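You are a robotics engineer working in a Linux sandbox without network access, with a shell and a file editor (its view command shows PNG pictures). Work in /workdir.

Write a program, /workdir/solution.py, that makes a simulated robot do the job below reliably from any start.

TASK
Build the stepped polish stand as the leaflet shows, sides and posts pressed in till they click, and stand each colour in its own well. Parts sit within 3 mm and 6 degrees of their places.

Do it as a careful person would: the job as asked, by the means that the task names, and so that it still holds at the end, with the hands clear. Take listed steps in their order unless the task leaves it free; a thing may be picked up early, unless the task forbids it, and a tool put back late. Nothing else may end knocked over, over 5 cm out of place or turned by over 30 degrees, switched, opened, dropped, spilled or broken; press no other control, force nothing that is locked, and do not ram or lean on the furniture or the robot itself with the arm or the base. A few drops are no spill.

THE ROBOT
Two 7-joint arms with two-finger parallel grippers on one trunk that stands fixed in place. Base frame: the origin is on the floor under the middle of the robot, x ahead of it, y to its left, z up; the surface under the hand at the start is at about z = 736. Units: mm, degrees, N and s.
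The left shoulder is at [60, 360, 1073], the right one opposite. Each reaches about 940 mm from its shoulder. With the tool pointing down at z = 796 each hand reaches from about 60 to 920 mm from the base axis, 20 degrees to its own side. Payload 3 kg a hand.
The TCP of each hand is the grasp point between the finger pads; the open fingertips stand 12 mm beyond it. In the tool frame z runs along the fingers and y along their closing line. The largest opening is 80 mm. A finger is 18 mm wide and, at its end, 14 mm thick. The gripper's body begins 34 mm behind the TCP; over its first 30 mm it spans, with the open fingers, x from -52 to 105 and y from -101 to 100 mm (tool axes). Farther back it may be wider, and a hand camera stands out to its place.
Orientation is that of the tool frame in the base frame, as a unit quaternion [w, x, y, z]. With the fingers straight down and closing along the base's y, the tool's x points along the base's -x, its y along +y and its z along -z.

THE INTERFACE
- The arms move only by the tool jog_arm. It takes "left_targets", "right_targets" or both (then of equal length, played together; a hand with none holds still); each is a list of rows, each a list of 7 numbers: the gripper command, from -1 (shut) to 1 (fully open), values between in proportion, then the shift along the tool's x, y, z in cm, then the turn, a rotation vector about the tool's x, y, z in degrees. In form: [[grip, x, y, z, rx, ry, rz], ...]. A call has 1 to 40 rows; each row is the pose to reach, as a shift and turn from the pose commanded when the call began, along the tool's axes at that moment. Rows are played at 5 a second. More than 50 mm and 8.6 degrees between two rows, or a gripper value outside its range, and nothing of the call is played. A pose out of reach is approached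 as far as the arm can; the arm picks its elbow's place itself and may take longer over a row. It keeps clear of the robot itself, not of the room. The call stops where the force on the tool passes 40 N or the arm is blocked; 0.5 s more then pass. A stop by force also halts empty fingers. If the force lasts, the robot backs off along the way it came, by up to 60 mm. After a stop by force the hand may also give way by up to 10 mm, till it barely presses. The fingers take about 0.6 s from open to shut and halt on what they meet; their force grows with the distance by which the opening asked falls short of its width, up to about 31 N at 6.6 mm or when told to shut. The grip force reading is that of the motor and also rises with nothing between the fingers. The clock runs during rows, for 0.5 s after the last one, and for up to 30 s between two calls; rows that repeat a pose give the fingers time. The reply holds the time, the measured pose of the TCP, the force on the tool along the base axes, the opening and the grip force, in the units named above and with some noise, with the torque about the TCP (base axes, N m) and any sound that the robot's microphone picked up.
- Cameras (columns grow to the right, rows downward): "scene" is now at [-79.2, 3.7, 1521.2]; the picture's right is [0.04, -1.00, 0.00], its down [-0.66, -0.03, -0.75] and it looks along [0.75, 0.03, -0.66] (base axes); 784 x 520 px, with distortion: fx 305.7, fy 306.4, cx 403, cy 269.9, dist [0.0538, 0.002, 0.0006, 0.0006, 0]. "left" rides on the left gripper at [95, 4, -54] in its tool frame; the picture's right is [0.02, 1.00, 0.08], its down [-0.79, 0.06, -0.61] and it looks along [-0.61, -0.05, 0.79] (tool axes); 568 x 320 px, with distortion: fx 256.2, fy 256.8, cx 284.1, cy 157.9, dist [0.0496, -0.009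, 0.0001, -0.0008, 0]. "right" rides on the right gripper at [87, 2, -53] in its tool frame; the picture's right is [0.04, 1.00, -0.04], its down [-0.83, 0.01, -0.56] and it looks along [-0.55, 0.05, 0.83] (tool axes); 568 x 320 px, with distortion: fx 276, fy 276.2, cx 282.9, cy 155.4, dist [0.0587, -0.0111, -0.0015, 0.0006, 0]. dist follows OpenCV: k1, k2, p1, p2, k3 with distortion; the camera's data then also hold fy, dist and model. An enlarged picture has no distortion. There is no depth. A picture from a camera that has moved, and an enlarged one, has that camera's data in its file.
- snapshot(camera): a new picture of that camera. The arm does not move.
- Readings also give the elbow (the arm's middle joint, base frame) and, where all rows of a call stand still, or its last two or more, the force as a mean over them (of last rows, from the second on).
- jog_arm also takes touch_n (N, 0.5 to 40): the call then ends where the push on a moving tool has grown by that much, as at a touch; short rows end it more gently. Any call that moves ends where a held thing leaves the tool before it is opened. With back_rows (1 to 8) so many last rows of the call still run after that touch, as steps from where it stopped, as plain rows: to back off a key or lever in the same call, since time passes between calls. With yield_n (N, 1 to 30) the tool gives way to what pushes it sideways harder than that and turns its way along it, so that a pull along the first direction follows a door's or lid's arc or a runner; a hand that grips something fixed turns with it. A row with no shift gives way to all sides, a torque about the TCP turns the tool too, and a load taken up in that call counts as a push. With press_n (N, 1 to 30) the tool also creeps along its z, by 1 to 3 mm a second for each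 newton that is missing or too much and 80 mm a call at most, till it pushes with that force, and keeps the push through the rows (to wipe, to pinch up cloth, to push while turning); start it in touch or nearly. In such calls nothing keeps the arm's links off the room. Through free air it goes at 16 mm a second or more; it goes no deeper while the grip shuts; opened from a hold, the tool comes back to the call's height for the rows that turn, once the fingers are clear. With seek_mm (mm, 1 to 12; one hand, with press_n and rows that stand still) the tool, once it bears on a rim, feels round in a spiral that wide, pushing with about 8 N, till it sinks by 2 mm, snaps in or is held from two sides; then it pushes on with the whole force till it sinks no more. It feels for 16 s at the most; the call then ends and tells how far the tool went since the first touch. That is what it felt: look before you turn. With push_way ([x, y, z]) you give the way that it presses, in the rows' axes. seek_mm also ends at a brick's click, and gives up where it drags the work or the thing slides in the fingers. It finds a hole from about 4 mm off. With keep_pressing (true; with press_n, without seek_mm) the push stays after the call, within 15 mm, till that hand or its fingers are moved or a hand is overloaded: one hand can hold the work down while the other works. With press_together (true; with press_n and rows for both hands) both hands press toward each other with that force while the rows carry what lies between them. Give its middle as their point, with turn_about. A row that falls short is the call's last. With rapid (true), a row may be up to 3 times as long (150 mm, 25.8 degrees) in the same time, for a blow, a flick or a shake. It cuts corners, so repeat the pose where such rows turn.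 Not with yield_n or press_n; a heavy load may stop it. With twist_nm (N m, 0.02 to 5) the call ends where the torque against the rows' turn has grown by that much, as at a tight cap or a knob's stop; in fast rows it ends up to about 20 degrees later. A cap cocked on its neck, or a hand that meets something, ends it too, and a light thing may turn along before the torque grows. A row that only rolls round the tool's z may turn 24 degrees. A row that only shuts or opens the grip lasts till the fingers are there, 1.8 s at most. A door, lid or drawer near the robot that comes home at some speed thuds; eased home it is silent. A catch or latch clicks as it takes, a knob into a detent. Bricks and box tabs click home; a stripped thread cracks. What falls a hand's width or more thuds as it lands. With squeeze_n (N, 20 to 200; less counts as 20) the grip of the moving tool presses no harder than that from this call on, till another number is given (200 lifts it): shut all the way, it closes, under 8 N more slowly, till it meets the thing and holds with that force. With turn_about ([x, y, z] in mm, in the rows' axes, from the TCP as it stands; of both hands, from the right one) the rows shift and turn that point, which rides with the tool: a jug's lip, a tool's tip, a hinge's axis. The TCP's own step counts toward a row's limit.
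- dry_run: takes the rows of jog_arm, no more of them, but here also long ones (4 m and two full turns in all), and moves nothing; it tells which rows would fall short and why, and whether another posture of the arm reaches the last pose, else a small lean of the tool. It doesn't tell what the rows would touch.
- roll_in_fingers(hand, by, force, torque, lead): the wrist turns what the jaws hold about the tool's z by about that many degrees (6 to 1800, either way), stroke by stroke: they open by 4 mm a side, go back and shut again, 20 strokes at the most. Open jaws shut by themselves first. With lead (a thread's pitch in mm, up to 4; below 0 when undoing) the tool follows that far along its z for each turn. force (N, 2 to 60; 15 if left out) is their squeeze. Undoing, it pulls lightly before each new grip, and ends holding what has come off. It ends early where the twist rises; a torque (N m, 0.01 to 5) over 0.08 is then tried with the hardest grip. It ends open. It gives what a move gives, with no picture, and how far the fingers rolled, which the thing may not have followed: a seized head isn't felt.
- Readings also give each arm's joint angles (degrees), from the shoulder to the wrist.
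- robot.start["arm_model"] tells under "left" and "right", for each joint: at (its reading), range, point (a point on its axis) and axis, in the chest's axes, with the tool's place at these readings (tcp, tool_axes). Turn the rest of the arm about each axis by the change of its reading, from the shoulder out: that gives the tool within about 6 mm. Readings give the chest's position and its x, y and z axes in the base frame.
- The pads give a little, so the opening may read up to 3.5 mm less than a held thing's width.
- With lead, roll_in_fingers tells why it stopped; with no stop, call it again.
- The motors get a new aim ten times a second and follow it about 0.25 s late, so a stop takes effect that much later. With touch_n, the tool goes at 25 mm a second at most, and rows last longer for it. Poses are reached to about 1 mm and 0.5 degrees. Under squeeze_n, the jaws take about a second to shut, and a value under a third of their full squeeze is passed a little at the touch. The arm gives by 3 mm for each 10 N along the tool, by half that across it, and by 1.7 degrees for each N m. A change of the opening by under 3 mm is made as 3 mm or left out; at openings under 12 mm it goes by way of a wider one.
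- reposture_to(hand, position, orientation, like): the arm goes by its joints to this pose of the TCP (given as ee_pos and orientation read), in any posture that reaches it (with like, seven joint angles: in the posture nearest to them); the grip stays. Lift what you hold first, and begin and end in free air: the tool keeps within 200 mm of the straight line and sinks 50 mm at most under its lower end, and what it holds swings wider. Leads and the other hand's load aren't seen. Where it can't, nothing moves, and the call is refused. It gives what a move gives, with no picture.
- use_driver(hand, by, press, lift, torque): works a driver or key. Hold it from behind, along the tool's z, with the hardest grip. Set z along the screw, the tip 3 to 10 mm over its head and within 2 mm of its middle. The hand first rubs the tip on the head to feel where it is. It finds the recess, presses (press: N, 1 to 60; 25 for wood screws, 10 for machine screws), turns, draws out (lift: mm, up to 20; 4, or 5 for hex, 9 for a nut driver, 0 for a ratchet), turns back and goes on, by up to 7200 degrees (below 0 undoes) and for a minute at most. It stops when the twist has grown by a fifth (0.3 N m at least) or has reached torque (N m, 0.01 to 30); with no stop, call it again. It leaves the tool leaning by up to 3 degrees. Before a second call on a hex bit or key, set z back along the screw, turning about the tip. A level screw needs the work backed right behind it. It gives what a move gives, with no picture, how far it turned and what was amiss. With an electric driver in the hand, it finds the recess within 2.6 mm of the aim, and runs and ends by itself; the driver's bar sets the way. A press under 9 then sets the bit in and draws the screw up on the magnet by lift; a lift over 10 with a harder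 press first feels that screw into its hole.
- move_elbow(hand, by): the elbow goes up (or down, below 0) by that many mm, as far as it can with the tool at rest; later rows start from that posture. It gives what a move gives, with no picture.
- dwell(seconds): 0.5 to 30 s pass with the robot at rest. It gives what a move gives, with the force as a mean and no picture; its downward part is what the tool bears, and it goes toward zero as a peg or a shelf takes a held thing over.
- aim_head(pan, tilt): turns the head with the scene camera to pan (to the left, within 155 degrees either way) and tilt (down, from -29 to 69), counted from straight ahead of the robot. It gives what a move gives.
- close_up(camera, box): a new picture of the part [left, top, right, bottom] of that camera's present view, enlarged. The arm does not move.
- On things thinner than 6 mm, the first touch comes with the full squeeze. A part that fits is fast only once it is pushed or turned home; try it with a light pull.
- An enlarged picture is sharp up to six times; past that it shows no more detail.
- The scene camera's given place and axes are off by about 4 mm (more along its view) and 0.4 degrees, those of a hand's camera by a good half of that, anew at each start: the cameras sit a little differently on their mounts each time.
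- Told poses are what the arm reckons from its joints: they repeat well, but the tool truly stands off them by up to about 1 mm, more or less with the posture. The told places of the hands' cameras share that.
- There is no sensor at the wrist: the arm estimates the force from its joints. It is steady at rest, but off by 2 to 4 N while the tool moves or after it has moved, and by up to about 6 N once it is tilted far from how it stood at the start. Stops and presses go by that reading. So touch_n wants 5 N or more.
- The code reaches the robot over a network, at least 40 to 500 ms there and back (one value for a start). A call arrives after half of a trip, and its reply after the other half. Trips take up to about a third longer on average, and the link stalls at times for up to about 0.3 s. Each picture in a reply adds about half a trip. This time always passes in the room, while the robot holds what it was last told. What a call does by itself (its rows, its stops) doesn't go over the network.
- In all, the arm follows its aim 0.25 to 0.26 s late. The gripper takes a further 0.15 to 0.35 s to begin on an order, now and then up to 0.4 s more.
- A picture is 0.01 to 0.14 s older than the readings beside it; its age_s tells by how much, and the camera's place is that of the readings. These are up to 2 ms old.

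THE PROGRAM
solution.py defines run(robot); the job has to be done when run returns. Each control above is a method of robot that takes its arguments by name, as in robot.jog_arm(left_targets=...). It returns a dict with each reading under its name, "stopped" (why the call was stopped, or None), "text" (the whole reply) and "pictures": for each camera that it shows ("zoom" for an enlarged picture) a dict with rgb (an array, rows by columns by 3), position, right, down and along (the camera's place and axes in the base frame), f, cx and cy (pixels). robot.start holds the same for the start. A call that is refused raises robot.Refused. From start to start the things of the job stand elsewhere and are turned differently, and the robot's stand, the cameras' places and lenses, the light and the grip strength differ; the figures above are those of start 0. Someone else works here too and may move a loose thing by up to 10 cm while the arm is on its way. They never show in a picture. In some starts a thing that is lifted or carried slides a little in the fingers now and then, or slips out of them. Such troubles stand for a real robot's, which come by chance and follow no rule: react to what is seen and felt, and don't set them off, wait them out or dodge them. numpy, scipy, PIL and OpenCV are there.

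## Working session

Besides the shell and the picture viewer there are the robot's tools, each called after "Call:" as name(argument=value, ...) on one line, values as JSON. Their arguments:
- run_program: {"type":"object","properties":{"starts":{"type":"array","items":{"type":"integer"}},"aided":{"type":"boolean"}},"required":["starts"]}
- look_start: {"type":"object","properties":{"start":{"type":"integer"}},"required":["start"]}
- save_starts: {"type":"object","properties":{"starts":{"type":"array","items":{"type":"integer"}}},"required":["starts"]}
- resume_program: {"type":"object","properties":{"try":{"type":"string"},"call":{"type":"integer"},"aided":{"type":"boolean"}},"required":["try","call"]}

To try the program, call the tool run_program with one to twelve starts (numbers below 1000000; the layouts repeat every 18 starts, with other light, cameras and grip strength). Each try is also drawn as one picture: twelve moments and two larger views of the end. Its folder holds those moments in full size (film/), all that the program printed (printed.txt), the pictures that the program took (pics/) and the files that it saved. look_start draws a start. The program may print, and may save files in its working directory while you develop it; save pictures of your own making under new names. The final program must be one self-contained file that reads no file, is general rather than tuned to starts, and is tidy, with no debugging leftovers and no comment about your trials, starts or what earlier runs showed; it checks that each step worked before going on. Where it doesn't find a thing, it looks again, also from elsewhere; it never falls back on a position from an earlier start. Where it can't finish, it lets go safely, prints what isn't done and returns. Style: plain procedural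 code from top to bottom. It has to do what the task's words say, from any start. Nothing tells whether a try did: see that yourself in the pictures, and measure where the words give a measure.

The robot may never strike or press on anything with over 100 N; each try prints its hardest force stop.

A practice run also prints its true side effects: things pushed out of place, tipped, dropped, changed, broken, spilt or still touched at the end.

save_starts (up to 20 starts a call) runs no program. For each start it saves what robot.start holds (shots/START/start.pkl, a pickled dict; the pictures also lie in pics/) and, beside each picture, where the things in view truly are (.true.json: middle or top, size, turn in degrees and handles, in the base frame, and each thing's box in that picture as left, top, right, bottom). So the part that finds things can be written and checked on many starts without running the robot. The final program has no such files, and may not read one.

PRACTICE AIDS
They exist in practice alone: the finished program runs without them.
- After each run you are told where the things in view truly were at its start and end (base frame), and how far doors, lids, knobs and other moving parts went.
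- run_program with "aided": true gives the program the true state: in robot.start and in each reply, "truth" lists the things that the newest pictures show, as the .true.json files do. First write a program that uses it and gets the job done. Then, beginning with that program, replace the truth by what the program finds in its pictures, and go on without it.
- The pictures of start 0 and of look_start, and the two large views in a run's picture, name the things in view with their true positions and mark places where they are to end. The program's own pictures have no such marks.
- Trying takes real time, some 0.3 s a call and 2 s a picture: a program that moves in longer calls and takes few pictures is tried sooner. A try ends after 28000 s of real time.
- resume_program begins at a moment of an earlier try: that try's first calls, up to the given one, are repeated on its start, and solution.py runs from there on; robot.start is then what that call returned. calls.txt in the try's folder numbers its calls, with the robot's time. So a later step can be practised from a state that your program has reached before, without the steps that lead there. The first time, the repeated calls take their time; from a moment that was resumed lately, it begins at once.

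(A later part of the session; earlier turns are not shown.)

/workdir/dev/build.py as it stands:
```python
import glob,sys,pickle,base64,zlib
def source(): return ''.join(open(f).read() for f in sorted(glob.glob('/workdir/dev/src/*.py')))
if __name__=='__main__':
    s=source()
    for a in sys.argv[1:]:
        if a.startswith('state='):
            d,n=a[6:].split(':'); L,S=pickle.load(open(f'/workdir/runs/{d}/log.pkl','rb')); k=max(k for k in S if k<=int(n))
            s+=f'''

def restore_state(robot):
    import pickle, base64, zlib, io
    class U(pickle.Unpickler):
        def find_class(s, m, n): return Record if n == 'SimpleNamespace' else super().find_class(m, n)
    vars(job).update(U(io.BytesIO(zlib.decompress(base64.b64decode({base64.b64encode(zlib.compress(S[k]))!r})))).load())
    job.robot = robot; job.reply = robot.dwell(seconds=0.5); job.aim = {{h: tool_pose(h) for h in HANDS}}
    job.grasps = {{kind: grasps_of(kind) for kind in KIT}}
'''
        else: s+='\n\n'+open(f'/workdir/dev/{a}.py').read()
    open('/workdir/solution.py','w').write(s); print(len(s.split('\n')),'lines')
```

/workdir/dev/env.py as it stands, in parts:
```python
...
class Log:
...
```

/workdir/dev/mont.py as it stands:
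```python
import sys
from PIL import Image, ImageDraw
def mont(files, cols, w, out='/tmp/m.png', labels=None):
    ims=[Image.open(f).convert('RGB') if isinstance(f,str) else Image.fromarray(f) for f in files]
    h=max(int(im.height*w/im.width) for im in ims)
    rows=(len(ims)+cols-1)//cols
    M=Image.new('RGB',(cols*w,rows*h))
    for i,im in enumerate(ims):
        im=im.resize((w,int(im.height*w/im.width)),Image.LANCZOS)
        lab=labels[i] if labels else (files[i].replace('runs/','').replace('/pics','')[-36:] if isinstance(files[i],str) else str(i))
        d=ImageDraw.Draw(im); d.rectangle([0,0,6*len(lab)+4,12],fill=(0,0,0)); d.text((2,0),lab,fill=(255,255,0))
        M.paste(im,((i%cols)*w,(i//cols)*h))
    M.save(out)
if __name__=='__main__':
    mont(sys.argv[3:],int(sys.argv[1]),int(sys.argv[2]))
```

Call:
run_program(starts=[22,32,30,21], aided=true)

```text
start 22: the program ran to its end; ended at 915 s after 527 calls; force stops 0; side effects: none; picture: runs/026_start22/film.png
truly, at the start (base frame, mm): header sign middle [847.0, 140.0, 771.0], turned 82.0 degrees; bottle ledge middle [621.0, 161.0, 753.0], turned 99.0 degrees; white tester bottle middle [615.0, -267.0, 782.0], turned 154.0 degrees; beige tester bottle middle [664.0, -256.0, 782.0], turned -36.0 degrees; pink tester bottle middle [578.0, -243.0, 782.0], turned 117.0 degrees; red tester bottle middle [648.0, -457.0, 782.0], turned -60.0 degrees; bottle ledge middle [703.0, 173.0, 753.0], turned 86.0 degrees; green tester bottle middle [547.0, -295.0, 782.0], turned -173.0 degrees; black tester bottle middle [557.0, -351.0, 782.0], turned 178.0 degrees; yellow tester bottle middle [614.0, -411.0, 782.0], turned -50.0 degrees; purple tester bottle middle [543.0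, -428.0, 782.0], turned -131.0 degrees; bottle ledge middle [777.0, 165.0, 753.0], turned 79.0 degrees; orange tester bottle middle [654.0, -384.0, 782.0], turned 18.0 degrees; teal tester bottle middle [626.0, -310.0, 782.0], turned -75.0 degrees; brown tester bottle middle [614.0, -365.0, 782.0], turned 119.0 degrees; blue tester bottle middle [678.0, -317.0, 782.0], turned 111.0 degrees
truly, at the end (base frame, mm): header sign middle [792.0, -109.0, 937.0], turned 82.0 degrees; bottle ledge middle [666.0, -92.0, 785.0], turned 82.0 degrees; white tester bottle middle [675.0, -33.0, 818.0], turned -4.0 degrees; beige tester bottle middle [670.0, -73.0, 818.0], turned -124.0 degrees; pink tester bottle middle [664.0, -111.0, 818.0], turned 50.0 degrees; red tester bottle middle [659.0, -151.0, 818.0], turned 1.0 degrees; bottle ledge middle [710.0, -98.0, 813.0], turned 82.0 degrees; green tester bottle middle [718.0, -38.0, 846.0], turned 40.0 degrees; black tester bottle middle [713.0, -78.0, 846.0], turned -134.0 degrees; yellow tester bottle middle [708.0, -118.0, 846.0], turned -123.0 degrees; purple tester bottle middle [703.0, -158.0, 846.0], turned 157.0 degrees; bottle ledge middle [754.0, -105.0, 841.0], turned 82.0 degrees; orange tester bottle middle [763.0, -46.0, 875.0], turned -113.0 degrees; teal tester bottle middle [758.0, -85.0, 875.0], turned 167.0 degrees; brown tester bottle middle [752.0, -124.0, 875.0], turned -11.0 degrees; blue tester bottle middle [747.0, -164.0, 875.0], turned 15.0 degrees

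start 32: the program ran to its end; ended at 1181 s after 695 calls; force stops 0; side effects: none; picture: runs/026_start32/film.png
truly, at the start (base frame, mm): header sign middle [722.0, 456.0, 771.0], turned 105.0 degrees; bottle ledge middle [521.0, 416.0, 752.0], turned 106.0 degrees; green tester bottle middle [702.0, -163.0, 781.0], turned 177.0 degrees; beige tester bottle middle [733.0, -29.0, 781.0], turned 174.0 degrees; pink tester bottle middle [648.0, 13.0, 781.0], turned 3.0 degrees; red tester bottle middle [605.0, -12.0, 781.0], turned 155.0 degrees; bottle ledge middle [600.0, 400.0, 752.0], turned -84.0 degrees; blue tester bottle middle [685.0, -34.0, 781.0], turned 17.0 degrees; teal tester bottle middle [772.0, -139.0, 781.0], turned -70.0 degrees; black tester bottle middle [659.0, -155.0, 781.0], turned -37.0 degrees; orange tester bottle middle [713.0, 35.0, 781.0], turned 79.0 degrees; bottle ledge middle [669.0, 433.0, 752.0], turned 101.0 degrees; purple tester bottle middle [752.0, -82.0, 781.0], turned 0.0 degrees; white tester bottle middle [680.0, -120.0, 781.0], turned -127.0 degrees; brown tester bottle middle [627.0, -125.0, 781.0], turned -60.0 degrees; yellow tester bottle middle [617.0, -64.0, 781.0], turned 26.0 degrees
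truly, at the end (base frame, mm): header sign middle [778.0, 200.0, 937.0], turned 104.0 degrees; bottle ledge middle [654.0, 168.0, 784.0], turned 104.0 degrees; green tester bottle middle [639.0, 226.0, 817.0], turned 104.0 degrees; beige tester bottle middle [649.0, 187.0, 817.0], turned 115.0 degrees; pink tester bottle middle [659.0, 148.0, 817.0], turned -19.0 degrees; red tester bottle middle [668.0, 109.0, 817.0], turned 124.0 degrees; bottle ledge middle [697.0, 178.0, 813.0], turned -76.0 degrees; blue tester bottle middle [683.0, 236.0, 846.0], turned 17.0 degrees; teal tester bottle middle [693.0, 198.0, 846.0], turned -101.0 degrees; black tester bottle middle [702.0, 159.0, 846.0], turned 5.0 degrees; orange tester bottle middle [712.0, 120.0, 846.0], turned 62.0 degrees; bottle ledge middle [741.0, 189.0, 841.0], turned 104.0 degrees; purple tester bottle middle [726.0, 247.0, 875.0], turned 105.0 degrees; white tester bottle middle [736.0, 208.0, 875.0], turned -110.0 degrees; brown tester bottle middle [745.0, 170.0, 875.0], turned -29.0 degrees; yellow tester bottle middle [756.0, 132.0, 875.0], turned -32.0 degrees

start 30: the program ran to its end; ended at 1251 s after 635 calls; force stops 0; side effects: none; picture: runs/026_start30/film.png
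truly, at the start (base frame, mm): header sign middle [833.0, 169.0, 779.0], turned 77.0 degrees; bottle ledge middle [645.0, 208.0, 761.0], turned 75.0 degrees; purple tester bottle middle [617.0, -416.0, 790.0], turned 49.0 degrees; beige tester bottle middle [658.0, -427.0, 790.0], turned 2.0 degrees; pink tester bottle middle [657.0, -363.0, 790.0], turned -139.0 degrees; red tester bottle middle [591.0, -215.0, 790.0], turned 15.0 degrees; bottle ledge middle [726.0, 178.0, 761.0], turned 77.0 degrees; black tester bottle middle [651.0, -207.0, 790.0], turned -112.0 degrees; orange tester bottle middle [573.0, -339.0, 790.0], turned -162.0 degrees; blue tester bottle middle [582.0, -271.0, 790.0], turned 11.0 degrees; green tester bottle middle [705.0, -236.0, 790.0], turned 55.0 degrees; bottle ledge middle [798.0, 186.0, 761.0], turned 75.0 degrees; white tester bottle middle [636.0, -286.0, 790.0], turned 146.0 degrees; yellow tester bottle middle [541.0, -395.0, 790.0], turned 95.0 degrees; brown tester bottle middle [630.0, -330.0, 790.0], turned 53.0 degrees; teal tester bottle middle [677.0, -280.0, 790.0], turned -57.0 degrees
truly, at the end (base frame, mm): header sign middle [805.0, -85.0, 944.0], turned 82.0 degrees; bottle ledge middle [680.0, -68.0, 793.0], turned 82.0 degrees; purple tester bottle middle [688.0, -9.0, 826.0], turned 65.0 degrees; beige tester bottle middle [683.0, -48.0, 826.0], turned -54.0 degrees; pink tester bottle middle [677.0, -88.0, 826.0], turned 160.0 degrees; red tester bottle middle [672.0, -126.0, 826.0], turned -45.0 degrees; bottle ledge middle [723.0, -74.0, 821.0], turned 82.0 degrees; black tester bottle middle [732.0, -16.0, 854.0], turned 159.0 degrees; orange tester bottle middle [726.0, -54.0, 854.0], turned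 125.0 degrees; blue tester bottle middle [721.0, -93.0, 854.0], turned -62.0 degrees; green tester bottle middle [716.0, -132.0, 854.0], turned -9.0 degrees; bottle ledge middle [767.0, -80.0, 849.0], turned 82.0 degrees; white tester bottle middle [775.0, -22.0, 882.0], turned -1.0 degrees; yellow tester bottle middle [770.0, -60.0, 882.0], turned -15.0 degrees; brown tester bottle middle [764.0, -100.0, 882.0], turned -97.0 degrees; teal tester bottle middle [760.0, -138.0, 882.0], turned -161.0 degrees

start 21: the program ran to its end; ended at 949 s after 437 calls; force stops 0; side effects: none; picture: runs/026_start21/film.png
truly, at the start (base frame, mm): header sign middle [814.0, 322.0, 780.0], turned 93.0 degrees; bottle ledge middle [576.0, 316.0, 760.0], turned 94.0 degrees; white tester bottle middle [707.0, -314.0, 791.0], turned -57.0 degrees; beige tester bottle middle [708.0, -114.0, 791.0], turned -177.0 degrees; pink tester bottle middle [593.0, -327.0, 791.0], turned -27.0 degrees; red tester bottle middle [599.0, -213.0, 791.0], turned 81.0 degrees; bottle ledge middle [646.0, 308.0, 760.0], turned 96.0 degrees; black tester bottle middle [590.0, -277.0, 791.0], turned -72.0 degrees; blue tester bottle middle [582.0, -118.0, 791.0], turned -139.0 degrees; teal tester bottle middle [659.0, -172.0, 791.0], turned -171.0 degrees; orange tester bottle middle [733.0, -261.0, 791.0], turned -164.0 degrees; bottle ledge middle [744.0, 293.0, 760.0], turned 77.0 degrees; purple tester bottle middle [704.0, -210.0, 791.0], turned -113.0 degrees; yellow tester bottle middle [675.0, -273.0, 791.0], turned 51.0 degrees; brown tester bottle middle [660.0, -335.0, 791.0], turned -4.0 degrees; green tester bottle middle [669.0, -131.0, 791.0], turned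 178.0 degrees
truly, at the end (base frame, mm): header sign middle [809.0, 52.0, 955.0], turned 93.0 degrees; bottle ledge middle [591.0, 278.0, 760.0], turned -87.0 degrees; white tester bottle middle [707.0, -314.0, 791.0], turned -57.0 degrees; beige tester bottle middle [708.0, -114.0, 791.0], turned -177.0 degrees; pink tester bottle middle [593.0, -327.0, 791.0], turned -27.0 degrees; red tester bottle middle [599.0, -213.0, 791.0], turned 81.0 degrees; bottle ledge middle [721.0, 47.0, 824.0], turned 93.0 degrees; black tester bottle middle [590.0, -277.0, 791.0], turned -72.0 degrees; blue tester bottle middle [582.0, -118.0, 791.0], turned -139.0 degrees; teal tester bottle middle [659.0, -172.0, 791.0], turned -171.0 degrees; orange tester bottle middle [733.0, -261.0, 791.0], turned -164.0 degrees; bottle ledge middle [674.0, 44.0, 794.0], turned 93.0 degrees; purple tester bottle middle [705.0, -210.0, 791.0], turned -113.0 degrees; yellow tester bottle middle [675.0, -273.0, 791.0], turned 51.0 degrees; brown tester bottle middle [660.0, -335.0, 791.0], turned -4.0 degrees; green tester bottle middle [669.0, -131.0, 791.0], turned 178.0 degrees
```

```bash
cd /workdir/dev; cat brief.py; for r in 22 32 30 21; do echo == $r; grep -E "PLAN|SETBACK|LOST|Stopped|Not done|HEARD|missing|meet|SLIDE|UNSEAT|cpu|aright|Traceback|Error" ../runs/026_start$r/printed.txt | grep -v "PLAN bottle" | cut -c1-150 | head -50; done; grep -c FAIL /tmp/reg.txt; wc -l /tmp/reg.txt
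```

```text
import sys,re,glob
for d in sorted(sum((glob.glob('/workdir/runs/'+a) for a in sys.argv[1:]),[]),key=lambda d:(d.split('_start')[0],int(d.split('start')[-1]))):
    t=open(d+'/printed.txt').read(); L=t.split('\n')
    def mn(k): 
        v=[float(x) for x in re.findall(r'\] '+k+r' ([\d.]+)',t)]; return f'{k} {min(v):.2f}' if v else ''
    print('==',d.split('/')[-1],'probes',' '.join(a[:2]+b for a,b in re.findall(r'IN (\w+) (\d+)',t)),'|',*[mn(k) for k in ('pick look','in hand','stand','after')],'|',*re.findall(r'cpu \d+',t))
    plan=''; last=None
    for i,l in enumerate(L):
        if 'PLAN' in l: plan=l.split('PLAN')[1].split(' cost')[0]
        if any(k in l for k in ('SETBACK','LOST','HEARD','Error','missing {\'')):
            if l.split(']')[-1]!=last: print('   ',l[:150],'<',plan)
            last=l.split(']')[-1]
    n=[l for l in L if l.startswith('Not done')]
    if n: print('   ',len(n),n[0][:150])
== 22
[27 70s] missing {}
[30 106s] PLAN stage sign left cost 4.62 at [ 0.    0.   43.35] tilt -10.0 w 4.71 None
[49 145s] PLAN left side right cost 2.16 at [ 0.  0. 49.] tilt 10.0 w 8.48 None
[77 192s] PLAN stage side right cost 2.02 at [44.29  0.   74.45] tilt -0.0 w 44.29 None
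[91 225s] PLAN right side right cost 1.12 at [ 0.  0. 49.] tilt 5.0 w 8.48 None
[118 267s] PLAN left post right cost 0.8 at [  0.    0.  148.9] tilt -20.0 w 15.08 None
[147 315s] PLAN right post right cost 0.53 at [  0.    0.  148.9] tilt -5.0 w 15.08 None
[169 352s] PLAN sign right cost 0.78 at [ 0.    0.   43.35] tilt -10.0 w 4.71 None
[197 393s] PLAN bottom ledge left cost 1.1 at [ 0.   0.  13.5] tilt -0.0 w 41.46 None
[215 425s] PLAN middle ledge left cost 2.67 at [-1.39  0.   17.85] tilt -10.0 w 16.57 None
[234 455s] PLAN top ledge left cost 6.1 at [ 0.   96.12 16.48] tilt 40.0 w 41.46 None
cpu 163
== 32
[27 66s] missing {}
[30 102s] PLAN stage side left cost 1.91 at [44.79  0.   75.29] tilt 20.0 w 44.79 None
[50 139s] PLAN left side left cost 0.46 at [ 0.    0.   44.79] tilt 5.0 w 8.58 None
[76 179s] PLAN stage side left cost 3.23 at [44.79  0.   75.29] tilt 40.0 w 44.79 None
[93 207s] PLAN right side left cost 0.99 at [ 0.    0.   44.79] tilt 5.0 w 8.58 None
[121 256s] PLAN right post right cost 2.95 at [  0.     0.   150.59] tilt 35.0 w 15.25 None
[148 294s] PLAN stage post right cost 1.75 at [  0.     0.   150.59] tilt 35.0 w 15.25 None
[164 332s] PLAN left post left cost 0.42 at [  0.     0.   150.59] tilt -0.0 w 15.25 None
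[188 367s] PLAN sign left cost 0.65 at [ 0.    0.   43.84] tilt -15.0 w 4.77 None
[215 404s] PLAN bottom ledge left cost 0.81 at [ 0.   0.  13.5] tilt -0.0 w 41.94 None
[217 413s] SETBACK the ledge does not lie as expected
[232 444s] missing {}
[234 467s] PLAN bottom ledge left cost 0.9 at [ 0.    0.   14.24] tilt 5.0 w 41.94 None
[256 496s] PLAN middle ledge left cost 1.64 at [ 0.    0.   16.51] tilt -0.0 w 16.6 None
[278 527s] PLAN top ledge left cost 5.03 at [ 0.   97.21 16.48] tilt 40.0 w 41.94 None
[329 609s] SETBACK the bottle does not lie as expected
[343 637s] missing {}
[355 669s] LOST 0.0 15.82
[355 669s] SETBACK the bottle is not in the fingers
[371 702s] missing {}
[601 1061s] SETBACK the bottle has slipped in the fingers
cpu 223
== 30
[27 77s] missing {}
[30 114s] PLAN stage sign left cost 3.94 at [ 0.    0.   43.25] tilt -0.0 w 4.7 None
[45 153s] PLAN left side right cost 1.93 at [ 0.   0.  48.9] tilt 15.0 w 8.46 None
[76 208s] PLAN right side right cost 3.16 at [ 0.   0.  48.9] tilt -5.0 w 8.46 None
[107 260s] PLAN left post right cost 1.63 at [  0.     0.   148.57] tilt 30.0 w 15.04 None
[131 306s] PLAN right post right cost 0.59 at [  0.     0.   148.57] tilt -10.0 w 15.04 None
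[153 350s] PLAN sign right cost 1.38 at [ 0.    0.   43.25] tilt -10.0 w 4.7 None
[175 389s] PLAN bottom ledge left cost 1.05 at [ 0.   0.  13.5] tilt -0.0 w 41.37 None
[199 434s] PLAN middle ledge left cost 2.6 at [-1.39  0.   17.84] tilt -10.0 w 16.56 None
[217 466s] PLAN top ledge left cost 7.84 at [-2.74  0.   18.82] tilt -20.0 w 16.56 None
[227 486s] LOST 0.0 16.56
[227 486s] SETBACK the ledge is not in the fingers
[241 518s] missing {}
[243 542s] PLAN stage ledge left cost 9.08 at [ 0.    0.   14.24] tilt 5.0 w 41.37 None
[247 551s] SETBACK stopped in row 8 (left hand): the force on the tool changed by as much as was asked; the commanded pose now lies on the row's line,
[255 562s] PLAN stage ledge left cost 10.31 at [ 0.   56.42 14.24] tilt -5.0 w 41.37 None
[259 576s] SETBACK stopped in row 8 (left hand): the force on the tool changed by as much as was asked; the commanded pose now lies on the row's line,
[267 586s] PLAN stage ledge left cost 10.72 at [  0.   -56.42  14.88] tilt 10.0 w 41.37 None
[271 600s] SETBACK stopped in row 9 (left hand): the force on the tool changed by as much as was asked; the commanded pose now lies on the row's line,
[279 610s] PLAN stage ledge left cost 10.55 at [ 0.    0.   14.88] tilt 10.0 w 41.37 None
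[283 624s] SETBACK stopped in row 9 (left hand): the force on the tool changed by as much as was asked; the commanded pose now lies on the row's line,
[291 634s] PLAN stage ledge left cost 11.69 at [  0.   -56.42  15.85] tilt 20.0 w 41.37 None
[295 647s] SETBACK stopped in row 8 (left hand): the force on the tool changed by as much as was asked; the commanded pose now lies on the row's line,
[303 657s] PLAN stage ledge left cost 12.17 at [  0.   -95.91  15.42] tilt 15.0 w 41.37 None
[323 696s] PLAN top ledge left cost 5.61 at [ 0.   95.91 16.48] tilt 40.0 w 41.37 None
[377 801s] SETBACK the bottle has slipped in the fingers
cpu 194
== 21
[27 64s] missing {}
[30 100s] PLAN right side right cost 5.72 at [ 0.    0.   51.83] tilt 5.0 w 8.97 None
[55 144s] PLAN left side right cost 5.25 at [ 0.    0.   51.83] tilt -10.0 w 8.97 None
[62 160s] HEARD heard: thud
[62 160s] LOST 0.0 8.97
[62 160s] SETBACK the side is not in the fingers
[76 187s] missing {}
[78 209s] PLAN left side left cost 0.48 at [ 0.    0.   46.85] tilt 10.0 w 8.97 None
[109 254s] PLAN left post right cost 4.03 at [  0.    0.  157.5] tilt 35.0 w 15.95 None
[138 296s] PLAN right post right cost 1.42 at [  0.    0.  157.5] tilt -15.0 w 15.95 None
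[162 339s] PLAN sign left cost 2.15 at [ 0.   29.9  45.85] tilt -25.0 w 4.98 None
[190 375s] PLAN bottom ledge left cost 0.84 at [ 0.    0.   14.24] tilt 5.0 w 43.86 None
[213 408s] PLAN middle ledge left cost 1.72 at [ 0.    0.   16.69] tilt -0.0 w 16.75 None
[215 414s] SETBACK a ledge is no longer where it was
[230 442s] missing {}
[232 462s] PLAN middle ledge left cost 1.75 at [ 0.    0.   16.69] tilt -0.0 w 16.75 None
[253 489s] PLAN top ledge left cost 4.49 at [-2.74  0.   19.04] tilt -20.0 w 16.75 None
[262 512s] SETBACK the ledge has slipped in the fingers
[268 520s] PLAN top ledge left cost 1.7 at [-18.34  -0.    26.96] tilt -33.5 w 16.75 None
[282 540s] SETBACK the stand is no longer where it was
[289 553s] UNSEATED middle ledge
[289 553s] UNSEATED top ledge
[298 575s] missing {'ledge': 2}
[316 630s] missing {'ledge': 2}
[316 630s] missing {'ledge': 2}
[316 630s] SETBACK no way was found to fetch the middle ledge
[322 670s] UNSEATED left side
[322 670s] UNSEATED right side
[331 692s] missing {'ledge': 2}
[349 748s]    aright ledge [ 883.44  288.14 -434.72 -205.1 ]
[349 748s]    aright ledge [  41.02   28.51 -381.69 -188.09]
[349 748s] missing {}
[351 781s] PLAN stage ledge left cost 1.57 at [ 0.    0.   16.69] tilt -0.0 w 16.75 None
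[369 810s] PLAN right side right cost 1.61 at [ 0.    0.   51.83] tilt -10.0 w 8.97 None
[371 814s] SETBACK a ledge is no longer where it was
[377 820s] PLAN right side right cost 4.61 at [ 0.    0.   51.83] tilt -10.0 w 8.97 None
[381 834s] SETBACK stopped in row 4 (right hand): the force on the tool changed by as much as was asked; the commanded pose now lies on the row's line
[389 841s] PLAN right side right cost 6.51 at [ 0.    0.   51.83] tilt 30.0 w 8.97 None
[391 855s] SETBACK a ledge is no longer where it was
[397 863s] PLAN right side right cost 7.84 at [ 0.    0.   51.83] tilt -15.0 w 8.97 None
[401 878s] SETBACK stopped in row 4 (right hand): the force on the tool changed by as much as was asked; the commanded pose now lies on the row's line
[409 885s] PLAN right side right cost 9.98 at [ 0.    0.   51.83] tilt 30.0 w 8.97 None
[411 898s] SETBACK a ledge is no longer where it was
[417 906s] PLAN right side right cost 11.04 at [ 0.    0.   51.83] tilt -20.0 w 8.97 None
[421 921s] SETBACK stopped in row 4 (right hand): the force on the tool changed by as much as was asked; the commanded pose now lies on the row's line
[429 928s] PLAN right side right cost 14.0 at [ 0.    0.   51.83] tilt -15.0 w 8.97 None
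[433 942s] SETBACK stopped in row 4 (right hand): the force on the tool changed by as much as was asked; the commanded pose now lies on the row's line
Stopped: stopped in row 4 (right hand): the force on the tool changed by as much as was asked; the commanded pose now lies on the row's line, as far a
Not done: the left side
Not done: the right side
1
18 /tmp/reg.txt
```

```bash
cd /workdir/dev; sed -n '/^\[253 /,/^\[351 /p' ../runs/026_start21/printed.txt | grep -v -E "steer|weak" | cut -c1-190 | head -70; grep FAIL /tmp/reg.txt | cut -c1-400; cat show.py
```

```text
[253 489s] PLAN top ledge left cost 4.49 at [-2.74  0.   19.04] tilt -20.0 w 16.75 None
[255 498s] pick look 0.96 [-0.99  0.46  0.14  0.    0.    0.12]
[259 502s] gap 16.5 16.75 slack [-0.03  0.   -0.68 -0.   -0.06  0.  ] [1.7, 1.7, -0.7]
[262 512s] in hand 0.42 102.54
[262 512s]    slip [ 4.88 12.44  4.08  3.32  3.18  3.73  1.06] [-8.84 -0.   14.56  0.01 13.44 -0.  ] foot [  8.64  -0.   -10.79]
[262 512s] SETBACK the ledge has slipped in the fingers
[267 520s] stand from head 0.92 [-0.62 -0.23 -0.   -0.   -0.    0.02]
[267 520s] after 0.95 [ 0.86  0.82  0.11  0.04 -0.75 -0.05] scene sign
[268 520s] PLAN top ledge left cost 1.7 at [-18.34  -0.    26.96] tilt -33.5 w 16.75 None
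[270 527s] in hand 0.89 38.01
[270 527s]    slip [21.81  9.33  2.11 14.03  5.1  11.27  5.26] [ 0.1   0.    0.23  0.03  0.03 -0.02] foot [ 0.03 -0.02 -0.25]
[270 527s] stand 0.88 [0.41 0.18 0.1  0.05] [ 0.14  0.24  0.24 -0.06] [ 0.02  0.33 -0.33] 99.77
[276 533s] lower 5.5 lag -0.3 [-1.2, 0.7, -1.2] []
[277 535s] lower 3.5 lag 0.0 [-1.2, 0.0, -1.2] []
[277 535s] probe 0 [-0.32 -0.11  4.94  0.05  0.03  0.  ]
[277 535s] IN ledge 0
[278 536s] lower 6.97 lag 2.07 [-1.0, 1.5, 2.9] []
[279 537s] lower -1.47 lag -1.47 [-0.2, 1.1, -0.1] []
[282 540s] SETBACK the stand is no longer where it was
[287 546s] stand from head 0.65 [-0.36 -0.14 -0.    0.    0.   -0.07]
[287 546s] after 0.95 [ 0.91  0.75  0.07  0.04 -0.75 -0.04] scene sign
[287 546s] after 0.4 [-0.1  -0.45 -0.02  0.08 -0.2  -0.04] scene middle ledge
[287 546s] after 0.39 [-0.24 -0.18 -0.09  0.04 -0.04 -0.04] scene top ledge
[289 553s] stand 0.6 [ 0.    0.29  0.12 -0.06] [-0.5   0.29  0.53 -0.13] [ 0.01  0.35 -0.32] 99.8
[289 553s] after 0.38 [-0.75 -0.7  -0.11  0.08 -0.19 -0.03] left middle ledge
[289 553s] after 0.34 [ 0.08 -0.66  0.16 -0.04 -0.02  0.01] left top ledge
[289 553s] UNSEATED middle ledge
[289 553s] UNSEATED top ledge
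[298 575s]    best ledge 0.59
[298 575s] missing {'ledge': 2}
[316 630s]    cells 14017 poses 1956286
[316 630s]    best ledge 0.55
[316 630s] missing {'ledge': 2}
[316 630s]    cells 14017 poses 1956286
[316 630s]    best ledge 0.55
[316 630s] missing {'ledge': 2}
[316 630s] SETBACK no way was found to fetch the middle ledge
[320 663s] stand from head 0.65 [-0.24 -0.1  -0.   -0.   -0.    0.01]
[320 663s] after 0.45 [ 0.18  0.19  0.05 -0.03  0.05 -0.09] scene left side
[320 663s] after 0.43 [ 0.33  0.06  0.11 -0.03 -0.12 -0.01] scene right side
[320 663s] after 0.93 [ 0.94  0.85  0.08  0.02 -0.77 -0.04] scene sign
[322 670s] stand 0.65 [ 0.38  0.14 -0.05 -0.03] [-0.44  0.32  0.53 -0.13] [ 0.01  0.34 -0.32] 99.79
[322 670s] after 0.41 [0.28 0.06 0.06 0.07 0.04 0.03] left left side
[322 670s] after 0.48 [ 0.29 -0.07  0.04  0.02  0.16 -0.06] left right side
[322 670s] UNSEATED left side
[322 670s] UNSEATED right side
[331 692s]    best ledge 0.6
[331 692s] missing {'ledge': 2}
[349 748s]    cells 14048 poses 1934261
[349 748s]    best ledge 0.94
[349 748s]    aright ledge [ 883.44  288.14 -434.72 -205.1 ]
[349 748s]    best ledge 0.63
[349 748s]    aright ledge [  41.02   28.51 -381.69 -188.09]
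[349 748s] missing {}
[351 781s] PLAN stage ledge left cost 1.57 at [ 0.    0.   16.69] tilt -0.0 w 16.75 None
== 15 5 side:r2.8/w9 side>:r2.5/w46 side:l0.5/w9 post:r1.4/w16 post>:r1.4/w16 post:l0.6/w16 sign:l2.1/w5 FAIL no way was found to fetch the bottom ledge 21s
from env import *
# usage: show.py run cols k call...   draws the state after the picture was used
G=Log(sys.argv[1]); cols=int(sys.argv[2]); k=float(sys.argv[3]); ims=[]
for n in map(int,sys.argv[4:]):
    i=G.pics.index(n); G.restore(i); v=G.view(i); im=draw(v,None,k); cv2.putText(im,str(n),(5,20),0,.7,(255,255,0),2); ims.append(im)
h=max(i.shape[0] for i in ims); w=max(i.shape[1] for i in ims); R=-(-len(ims)//cols); M=np.zeros((R*h,cols*w,3),np.uint8)
for j,im in enumerate(ims): M[j//cols*h:j//cols*h+im.shape[0],j%cols*w:j%cols*w+im.shape[1]]=im
Image.fromarray(M).save('/tmp/m.png')
```

View /workdir/runs/026_start21/film.png

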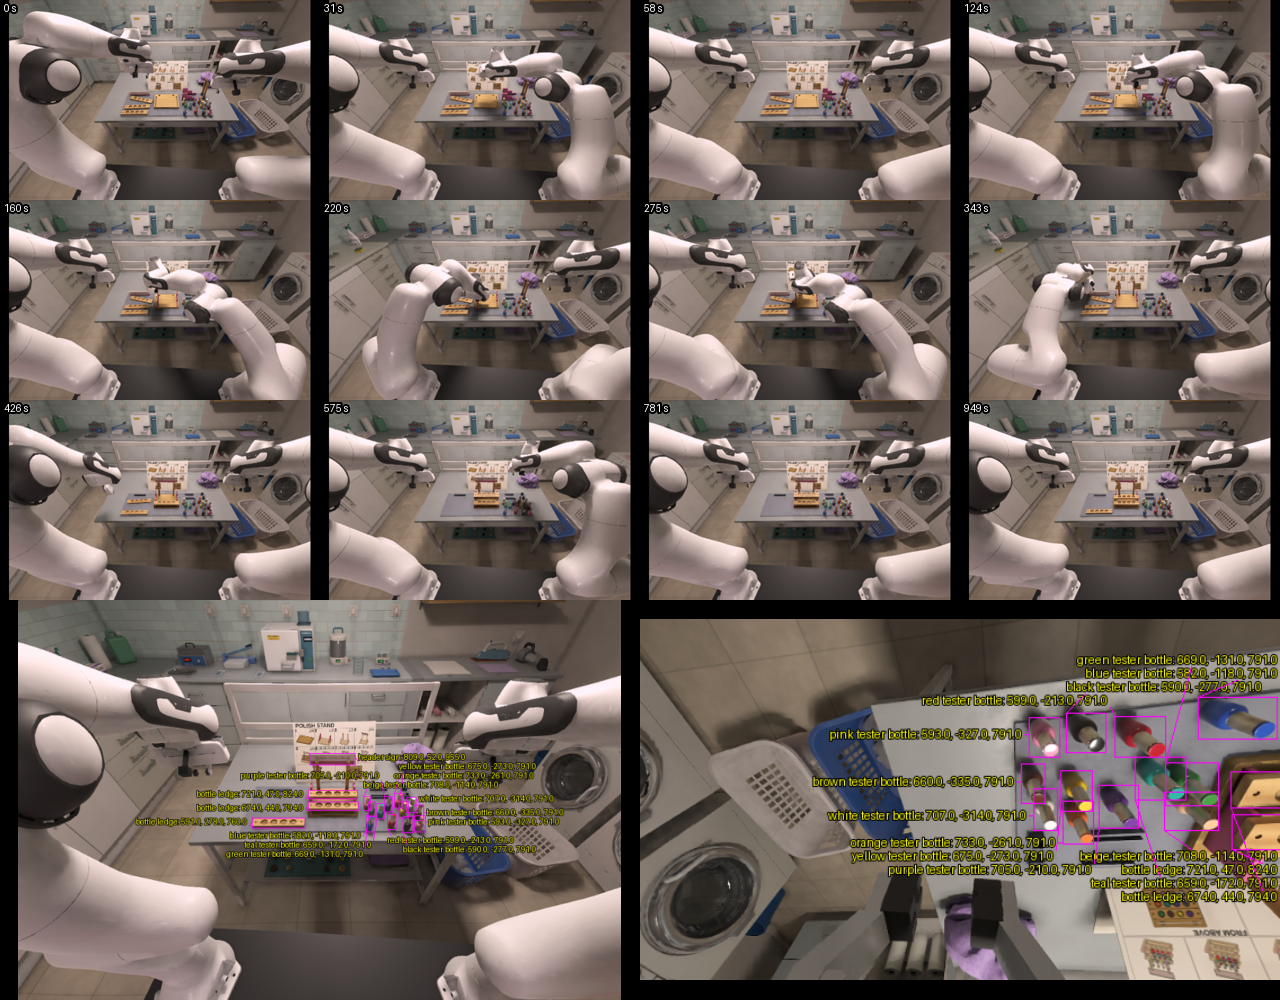

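```bash
cd /workdir/dev; python3 show.py 026_start21 3 0.9 255 262 270 282 289 265 285; python3 - <<'E'
from env import *
G=Log('026_start21')
for n in (255,262,265,270,282,285,289):
    print(n,[(t['centre'],t['yaw'],t.get('tilt')) for t in G.L[n][2].get('truth',[]) if 'ledge' in t['name']])
for n in range(256,283):
    r=G.L[n][2]
    if 'left_ee_pos' in r: print(n,G.L[n][0],r['left_ee_pos'],r['left_finger_gap'],r['left_force'])
E
```

```text
255 [([576.0, 316.0, 760.0], 94.0, 0), ([721.0, 46.0, 824.0], 93.0, 0), ([674.0, 44.0, 794.0], 93.0, 0)]
262 [([763.0, 49.0, 874.0], -87.0, 5), ([721.0, 46.0, 824.0], 93.0, 0), ([674.0, 44.0, 794.0], 93.0, 0)]
265 [([535.0, 474.0, 1051.0], -77.0, 15), ([721.0, 46.0, 824.0], 93.0, 0), ([674.0, 44.0, 794.0], 93.0, 0)]
270 [([750.0, 48.0, 883.0], -87.0, 19), ([721.0, 46.0, 824.0], 93.0, 0), ([674.0, 44.0, 794.0], 93.0, 0)]
282 [([727.0, 47.0, 846.0], -87.0, 25), ([720.0, 46.0, 824.0], 93.0, 0), ([674.0, 44.0, 794.0], 93.0, 0)]
285 [([727.0, 47.0, 846.0], -87.0, 25), ([720.0, 46.0, 824.0], 93.0, 0), ([674.0, 44.0, 794.0], 93.0, 0)]
289 [([727.0, 47.0, 846.0], -87.0, 25), ([720.0, 46.0, 824.0], 93.0, 0), ([674.0, 44.0, 794.0], 93.0, 0)]
256 jog_arm [585.7, 317.0, 811.9] 28.1 [1.4, 1.7, -1.4]
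257 jog_arm [578.6, 316.4, 772.1] 28.1 [1.6, 1.7, -1.0]
258 jog_arm [578.8, 315.7, 772.7] 28.1 [1.9, 1.6, -1.2]
259 jog_arm [578.9, 315.4, 773.1] 16.5 [1.7, 1.7, -0.7]
260 jog_arm [578.3, 315.9, 798.7] 16.5 [1.5, 0.9, -3.7]
261 jog_arm [759.6, 48.2, 888.6] 15.9 [0.0, 0.2, -1.9]
263 jog_arm [705.1, 72.6, 994.2] 15.9 [0.3, 1.8, -2.1]
264 jog_arm [536.9, 473.4, 1064.6] 15.9 [0.3, -0.6, -1.6]
269 jog_arm [744.0, 47.4, 896.1] 15.9 [-0.9, 0.9, -3.8]
271 jog_arm [749.3, 48.3, 892.7] 15.9 [-0.5, 0.6, -2.0]
272 jog_arm [749.2, 48.2, 888.1] 15.9 [0.1, 0.4, -1.1]
273 jog_arm [749.7, 47.0, 888.3] 15.9 [0.9, 0.8, -0.5]
274 jog_arm [749.6, 48.4, 888.8] 15.9 [0.6, 1.7, -1.1]
275 jog_arm [749.5, 47.2, 888.8] 15.9 [0.3, 2.0, -0.6]
276 jog_arm [749.9, 47.4, 883.0] 15.9 [-1.2, 0.7, -1.2]
277 jog_arm [749.3, 47.6, 879.5] 15.9 [-1.2, 0.0, -1.2]
278 jog_arm [749.3, 47.6, 874.6] 15.9 [-1.0, 1.5, 2.9]
279 jog_arm [749.1, 47.4, 874.6] 15.9 [-0.2, 1.1, -0.1]
280 jog_arm [749.1, 47.4, 874.5] 28.9 [-0.3, 0.6, -0.5]
281 jog_arm [749.1, 47.6, 913.9] 28.9 [1.3, 1.7, -1.6]
```

View /tmp/m.png

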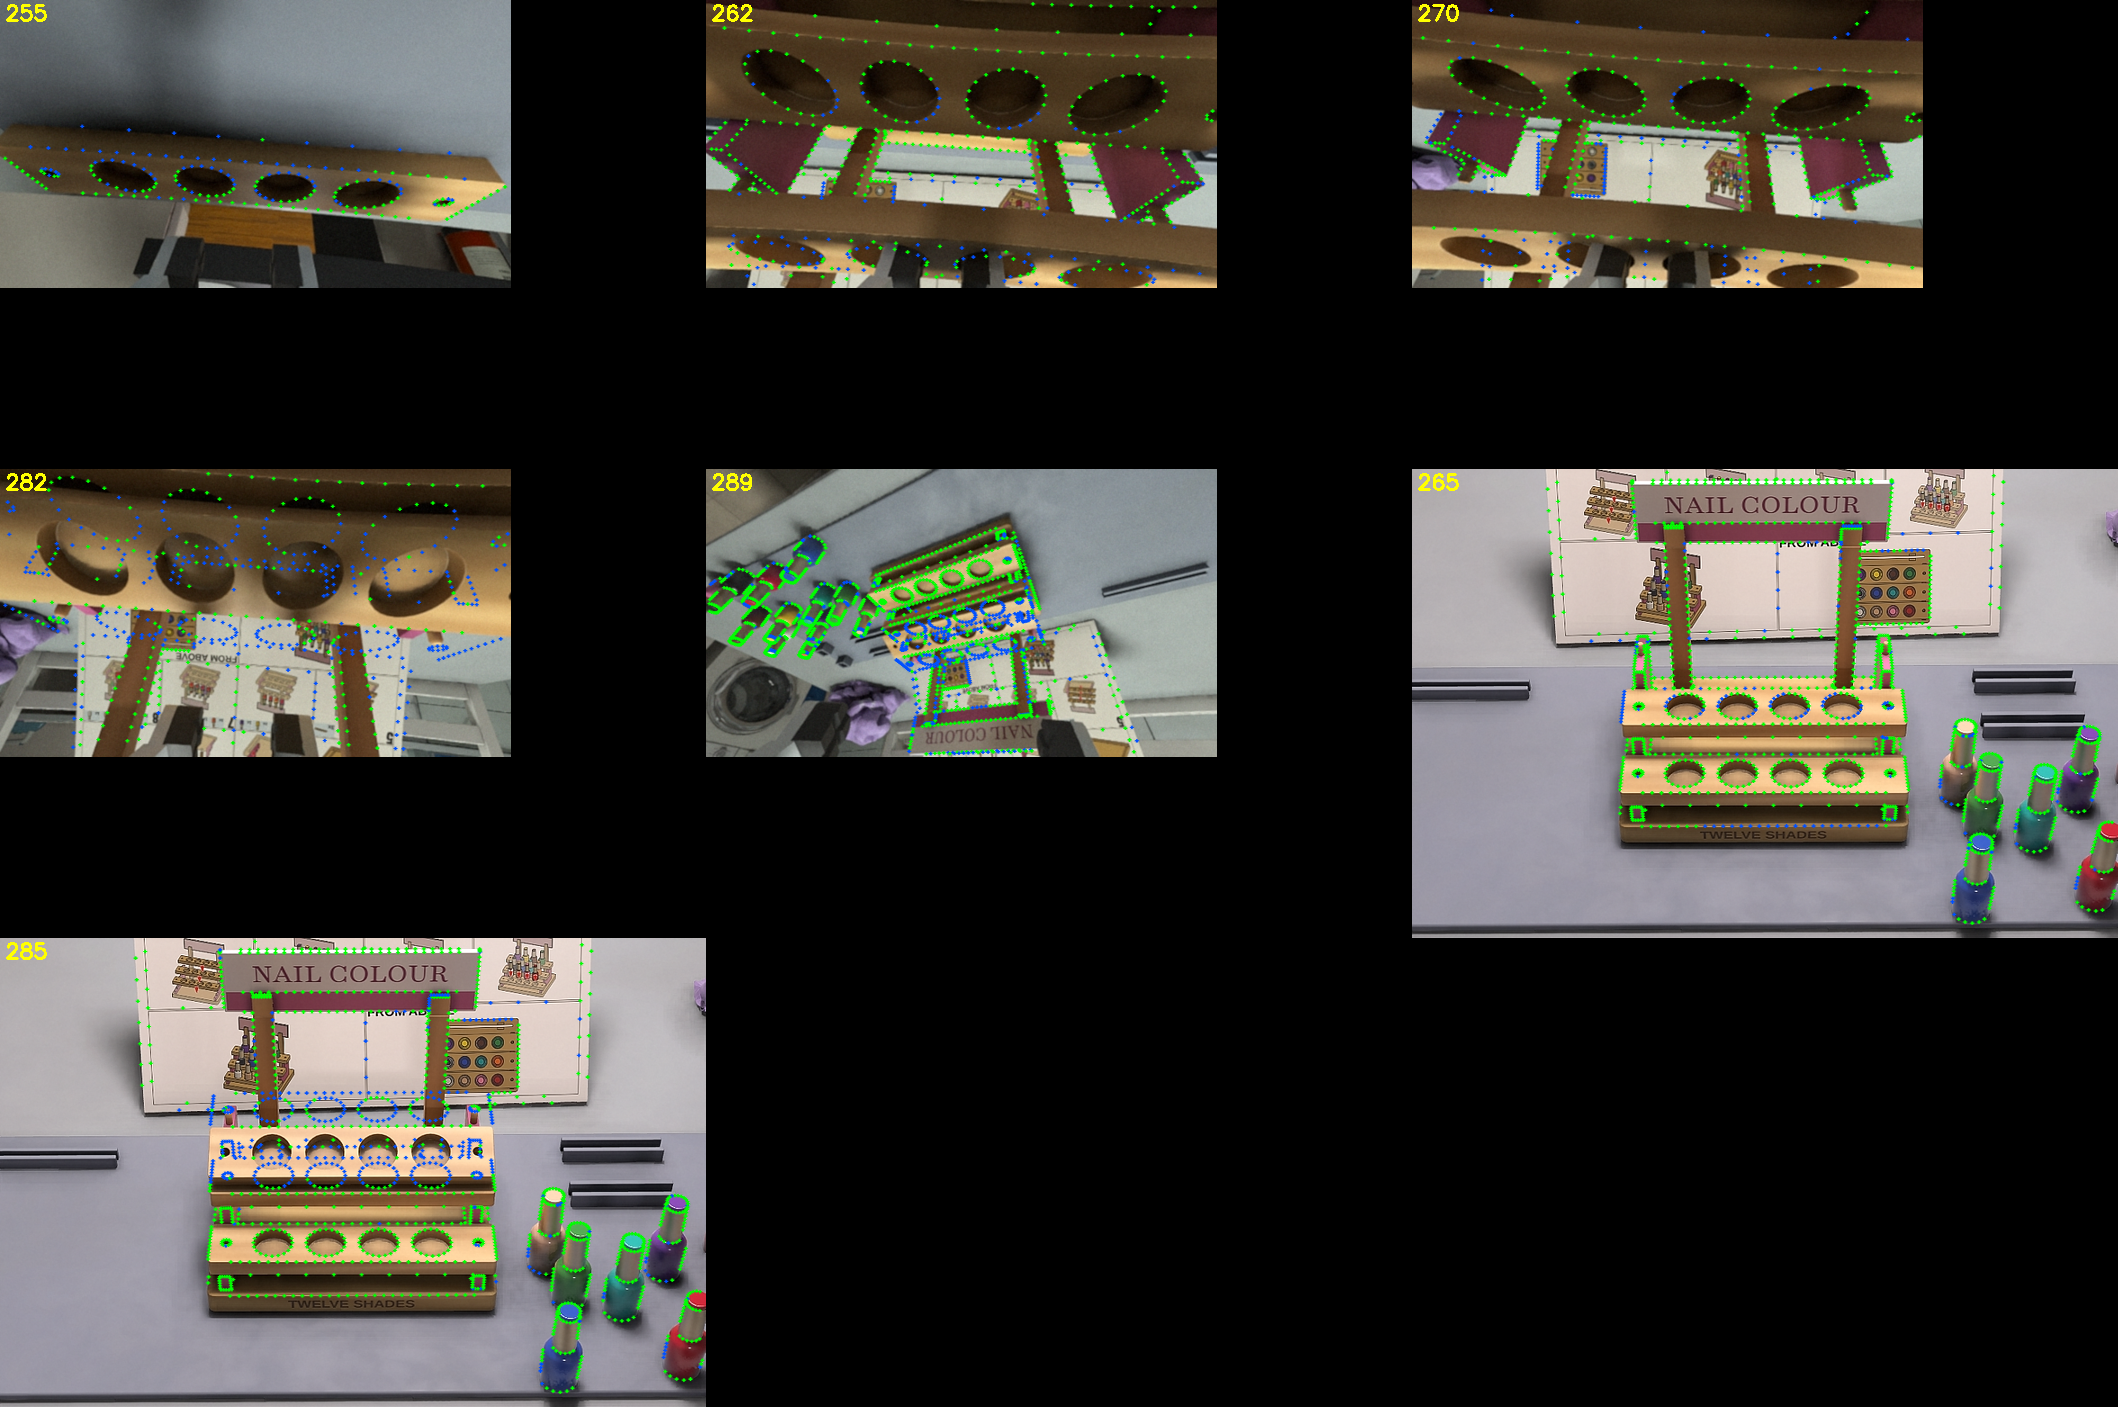

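```bash
cd /workdir/dev
sed -n '/^\[34[0-9] /,/^\[373 /p' ../runs/026_start32/printed.txt | grep -v -E "steer" | cut -c1-170 | head -20;  sed -n '/^\[59[0-9] /,/^\[62[0-9] /p' ../runs/026_start32/printed.txt | grep -v -E "steer|lower" | cut -c1-170 | head -30; echo; sed -n '/^\[370 /,/^\[40[0-9] /p' ../runs/026_start30/printed.txt | grep -v -E "steer|lower" | cut -c1-170 | head -24; for r in 22 32 30 21; do grep -E "in hand" ../runs/026_start$r/printed.txt | awk '{printf "%s/%d ", $5,$6}'; echo; done; python3 brief.py '026*' | grep ==
```

```text
[343 637s]    best bottle 0.67
[343 637s] missing {}
[346 653s] PLAN bottle 2 of the top ledge left cost 5.99 at [ 0.    0.   66.43] tilt 10.0 w 15.82 None
[348 660s] pick look 0.72 [-0.42 -0.73  0.06  0.    0.    0.2 ]
[354 667s] gap 16.1 15.82 slack [ 0.27  0.   -0.23  0.    0.32  0.  ] [-0.3, 0.8, -0.8]
[355 669s] LOST 0.0 15.82
[355 669s] SETBACK the bottle is not in the fingers
[362 679s] stand from head 0.93 [-0.04  0.01  0.   -0.    0.   -0.  ]
[362 679s] after 0.89 [ 0.52  0.81  0.12  0.1  -0.69  0.01] scene sign
[371 702s]    best bottle 0.71
[371 702s] missing {}
[373 718s] PLAN bottle 2 of the top ledge left cost 6.92 at [ 0.    0.   66.43] tilt -30.0 w 15.82 None
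[590 1044s] REPOSTURE False
[591 1044s] PLAN bottle 3 of the bottom ledge left cost 1.41 at [ 0.    0.   66.43] tilt -10.0 w 15.82 None
[593 1049s] pick look 0.85 [-0.68  1.04  0.1   0.    0.    0.67]
[598 1056s] gap 16.1 15.82 slack [-0.34 -0.   -0.42  0.    0.25  0.  ] [-0.4, 1.8, 0.2]
[601 1061s] in hand 0.41 26.4
[601 1061s]    slip [ 3.42  7.07  4.   11.14  2.43  3.75] [ 3.65 -0.08 14.54 -0.02  2.41  0.  ] foot [ -3.95  -0.06 -14.88]
[601 1061s] SETBACK the bottle has slipped in the fingers
[606 1069s] stand from head 0.85 [-0.26 -0.07  0.   -0.    0.   -0.07]
[606 1069s] after 0.9 [ 0.68  0.91  0.15  0.11 -0.66  0.05] scene sign
[607 1069s] PLAN bottle 3 of the bottom ledge left cost 0.59 at [ 0.76  0.08 81.88] tilt -12.16 w 15.82 None
[609 1075s] in hand 0.61 26.61
[609 1075s]    slip [8.54 6.57 5.7  6.17 5.51 2.54] [-0.12 -0.31 -0.01  0.04 -0.2  -0.01] foot [ 0.4  -0.37  0.03]
[609 1075s] stand 0.82 [ 0.33  0.35 -0.3   0.11] [ 0.12 -0.08  0.97 -0.2 ] [-0.17 -0.3  -0.06] 95.1
[609 1075s] ledge 0.85 [ 0.09 -0.01  0.   -0.   -0.   -0.05]
[613 1081s] probe 0 [ 0.39  0.57  9.51 -0.12 -0.26 -0.09]
[619 1088s] probe 1 [-1.24  0.48  9.31 -0.24 -0.17 -0.1 ]

[370 786s] pick look 0.8 [-0.93  0.33  0.27  0.    0.    0.21]
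[374 793s] gap 15.7 15.61 slack [-0.31  0.   -0.08  0.    0.29  0.  ] [-0.7, 0.6, 2.9]
[377 801s] in hand 0.34 31.36
[377 801s]    slip [ 1.06  3.91 -3.59 -1.89] [12.98 -0.14  5.79  0.04 22.78 -0.04] foot [-33.81  -0.21  -6.26]
[377 801s] SETBACK the bottle has slipped in the fingers
[380 812s] REPOSTURE False
[383 812s] stand from head 0.96 [-0.32  0.02  0.    0.    0.    0.01]
[383 812s] after 0.96 [ 0.59  0.03 -0.04 -0.03 -0.69 -0.07] scene sign
[384 812s] PLAN bottle 2 of the top ledge right cost 3.21 at [ 3.54  0.13 79.51] tilt -52.49 w 15.61 None
[386 821s] in hand 0.73 32.72
[386 821s]    slip [13.96  8.2   1.86  2.38] [-0.08  0.18 -0.16 -0.03  0.04  0.04] foot [-0.13  0.24  0.16]
[386 821s] stand 0.8 [ 0.52  0.2   0.2  -0.13] [ 0.36 -0.28  0.79  0.21] [ 0.17 -0.03 -0.01] 94.01
[386 821s] ledge 0.95 [ 0.18  0.16 -0.    0.    0.    0.01]
[392 831s] probe 0 [ 0.45 -0.13  2.03  0.19 -0.06 -0.14]
[392 831s] IN bottle 0
[397 838s] stand 0.84 [-0.56 -0.02 -0.18 -0.11] [-0.14 -0.36  0.71  0.16] [ 0.17 -0.02 -0.  ] 94.01
[397 838s] after 0.91 [-0.33  0.33 -0.01  0.03 -0.18  0.01] right bottle 2 of the top ledge
[398 838s] PLAN bottle 3 of the top ledge right cost 2.32 at [ 0.    0.   65.46] tilt -30.0 w 15.61 None
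[400 847s] pick look 0.84 [-0.28  0.13  0.19  0.    0.    0.81]
0.98/7 0.73/18 0.95/102 0.99/21 0.81/11 0.98/4 0.96/2 1.0/47 0.99/131 0.99/50 0.83/29 0.9/22 0.99/22 0.87/26 0.92/20 0.95/20 0.94/20 0.99/21 0.97/20 0.93/21 0.47/20 0.97/20 
0.99/112 0.96/24 0.88/119 0.98/25 0.74/30 0.94/23 0.97/10 0.88/10 0.96/53 0.97/131 0.98/49 0.68/32 0.53/33 0.65/33 0.7/32 0.97/29 0.61/32 0.6/31 0.83/31 0.71/32 0.78/31 0.41/26 0.61/26 0.82/31 
0.94/1 0.99/16 0.94/24 0.73/28 0.98/11 0.97/3 0.98/47 0.98/123 1.0/22 1.0/39 0.78/32 0.34/31 0.73/32 0.76/32 0.76/32 0.86/31 0.92/31 0.96/31 0.99/31 0.92/30 0.92/31 0.86/31 0.87/31 
0.97/30 0.99/20 0.75/31 0.99/11 0.95/7 0.97/37 0.98/70 0.42/102 0.89/38 0.99/71 
== 026_start21 probes si0 si0 po0 po0 si0 le0 le0 le0 | pick look 0.61 in hand 0.42 stand 0.60 after 0.34 | cpu 483
== 026_start22 probes si0 si0 po0 po0 si0 le0 le0 le0 bo0 bo0 bo0 bo0 bo0 bo0 bo0 bo0 bo0 bo0 bo0 bo0 | pick look 0.71 in hand 0.47 stand 0.85 after 0.76 | cpu 163
== 026_start30 probes si0 si0 po0 po0 si0 le0 le0 le0 bo0 bo0 bo0 bo0 bo0 bo0 bo0 bo0 bo0 bo0 bo0 bo0 | pick look 0.72 in hand 0.34 stand 0.80 after 0.69 | cpu 194
== 026_start32 probes si0 si0 po0 po0 si0 le0 le0 le0 bo0 bo0 bo0 bo0 bo0 bo0 bo0 bo0 bo0 bo0 bo9 bo0 | pick look 0.15 in hand 0.41 stand 0.81 after 0.66 | cpu 223
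```

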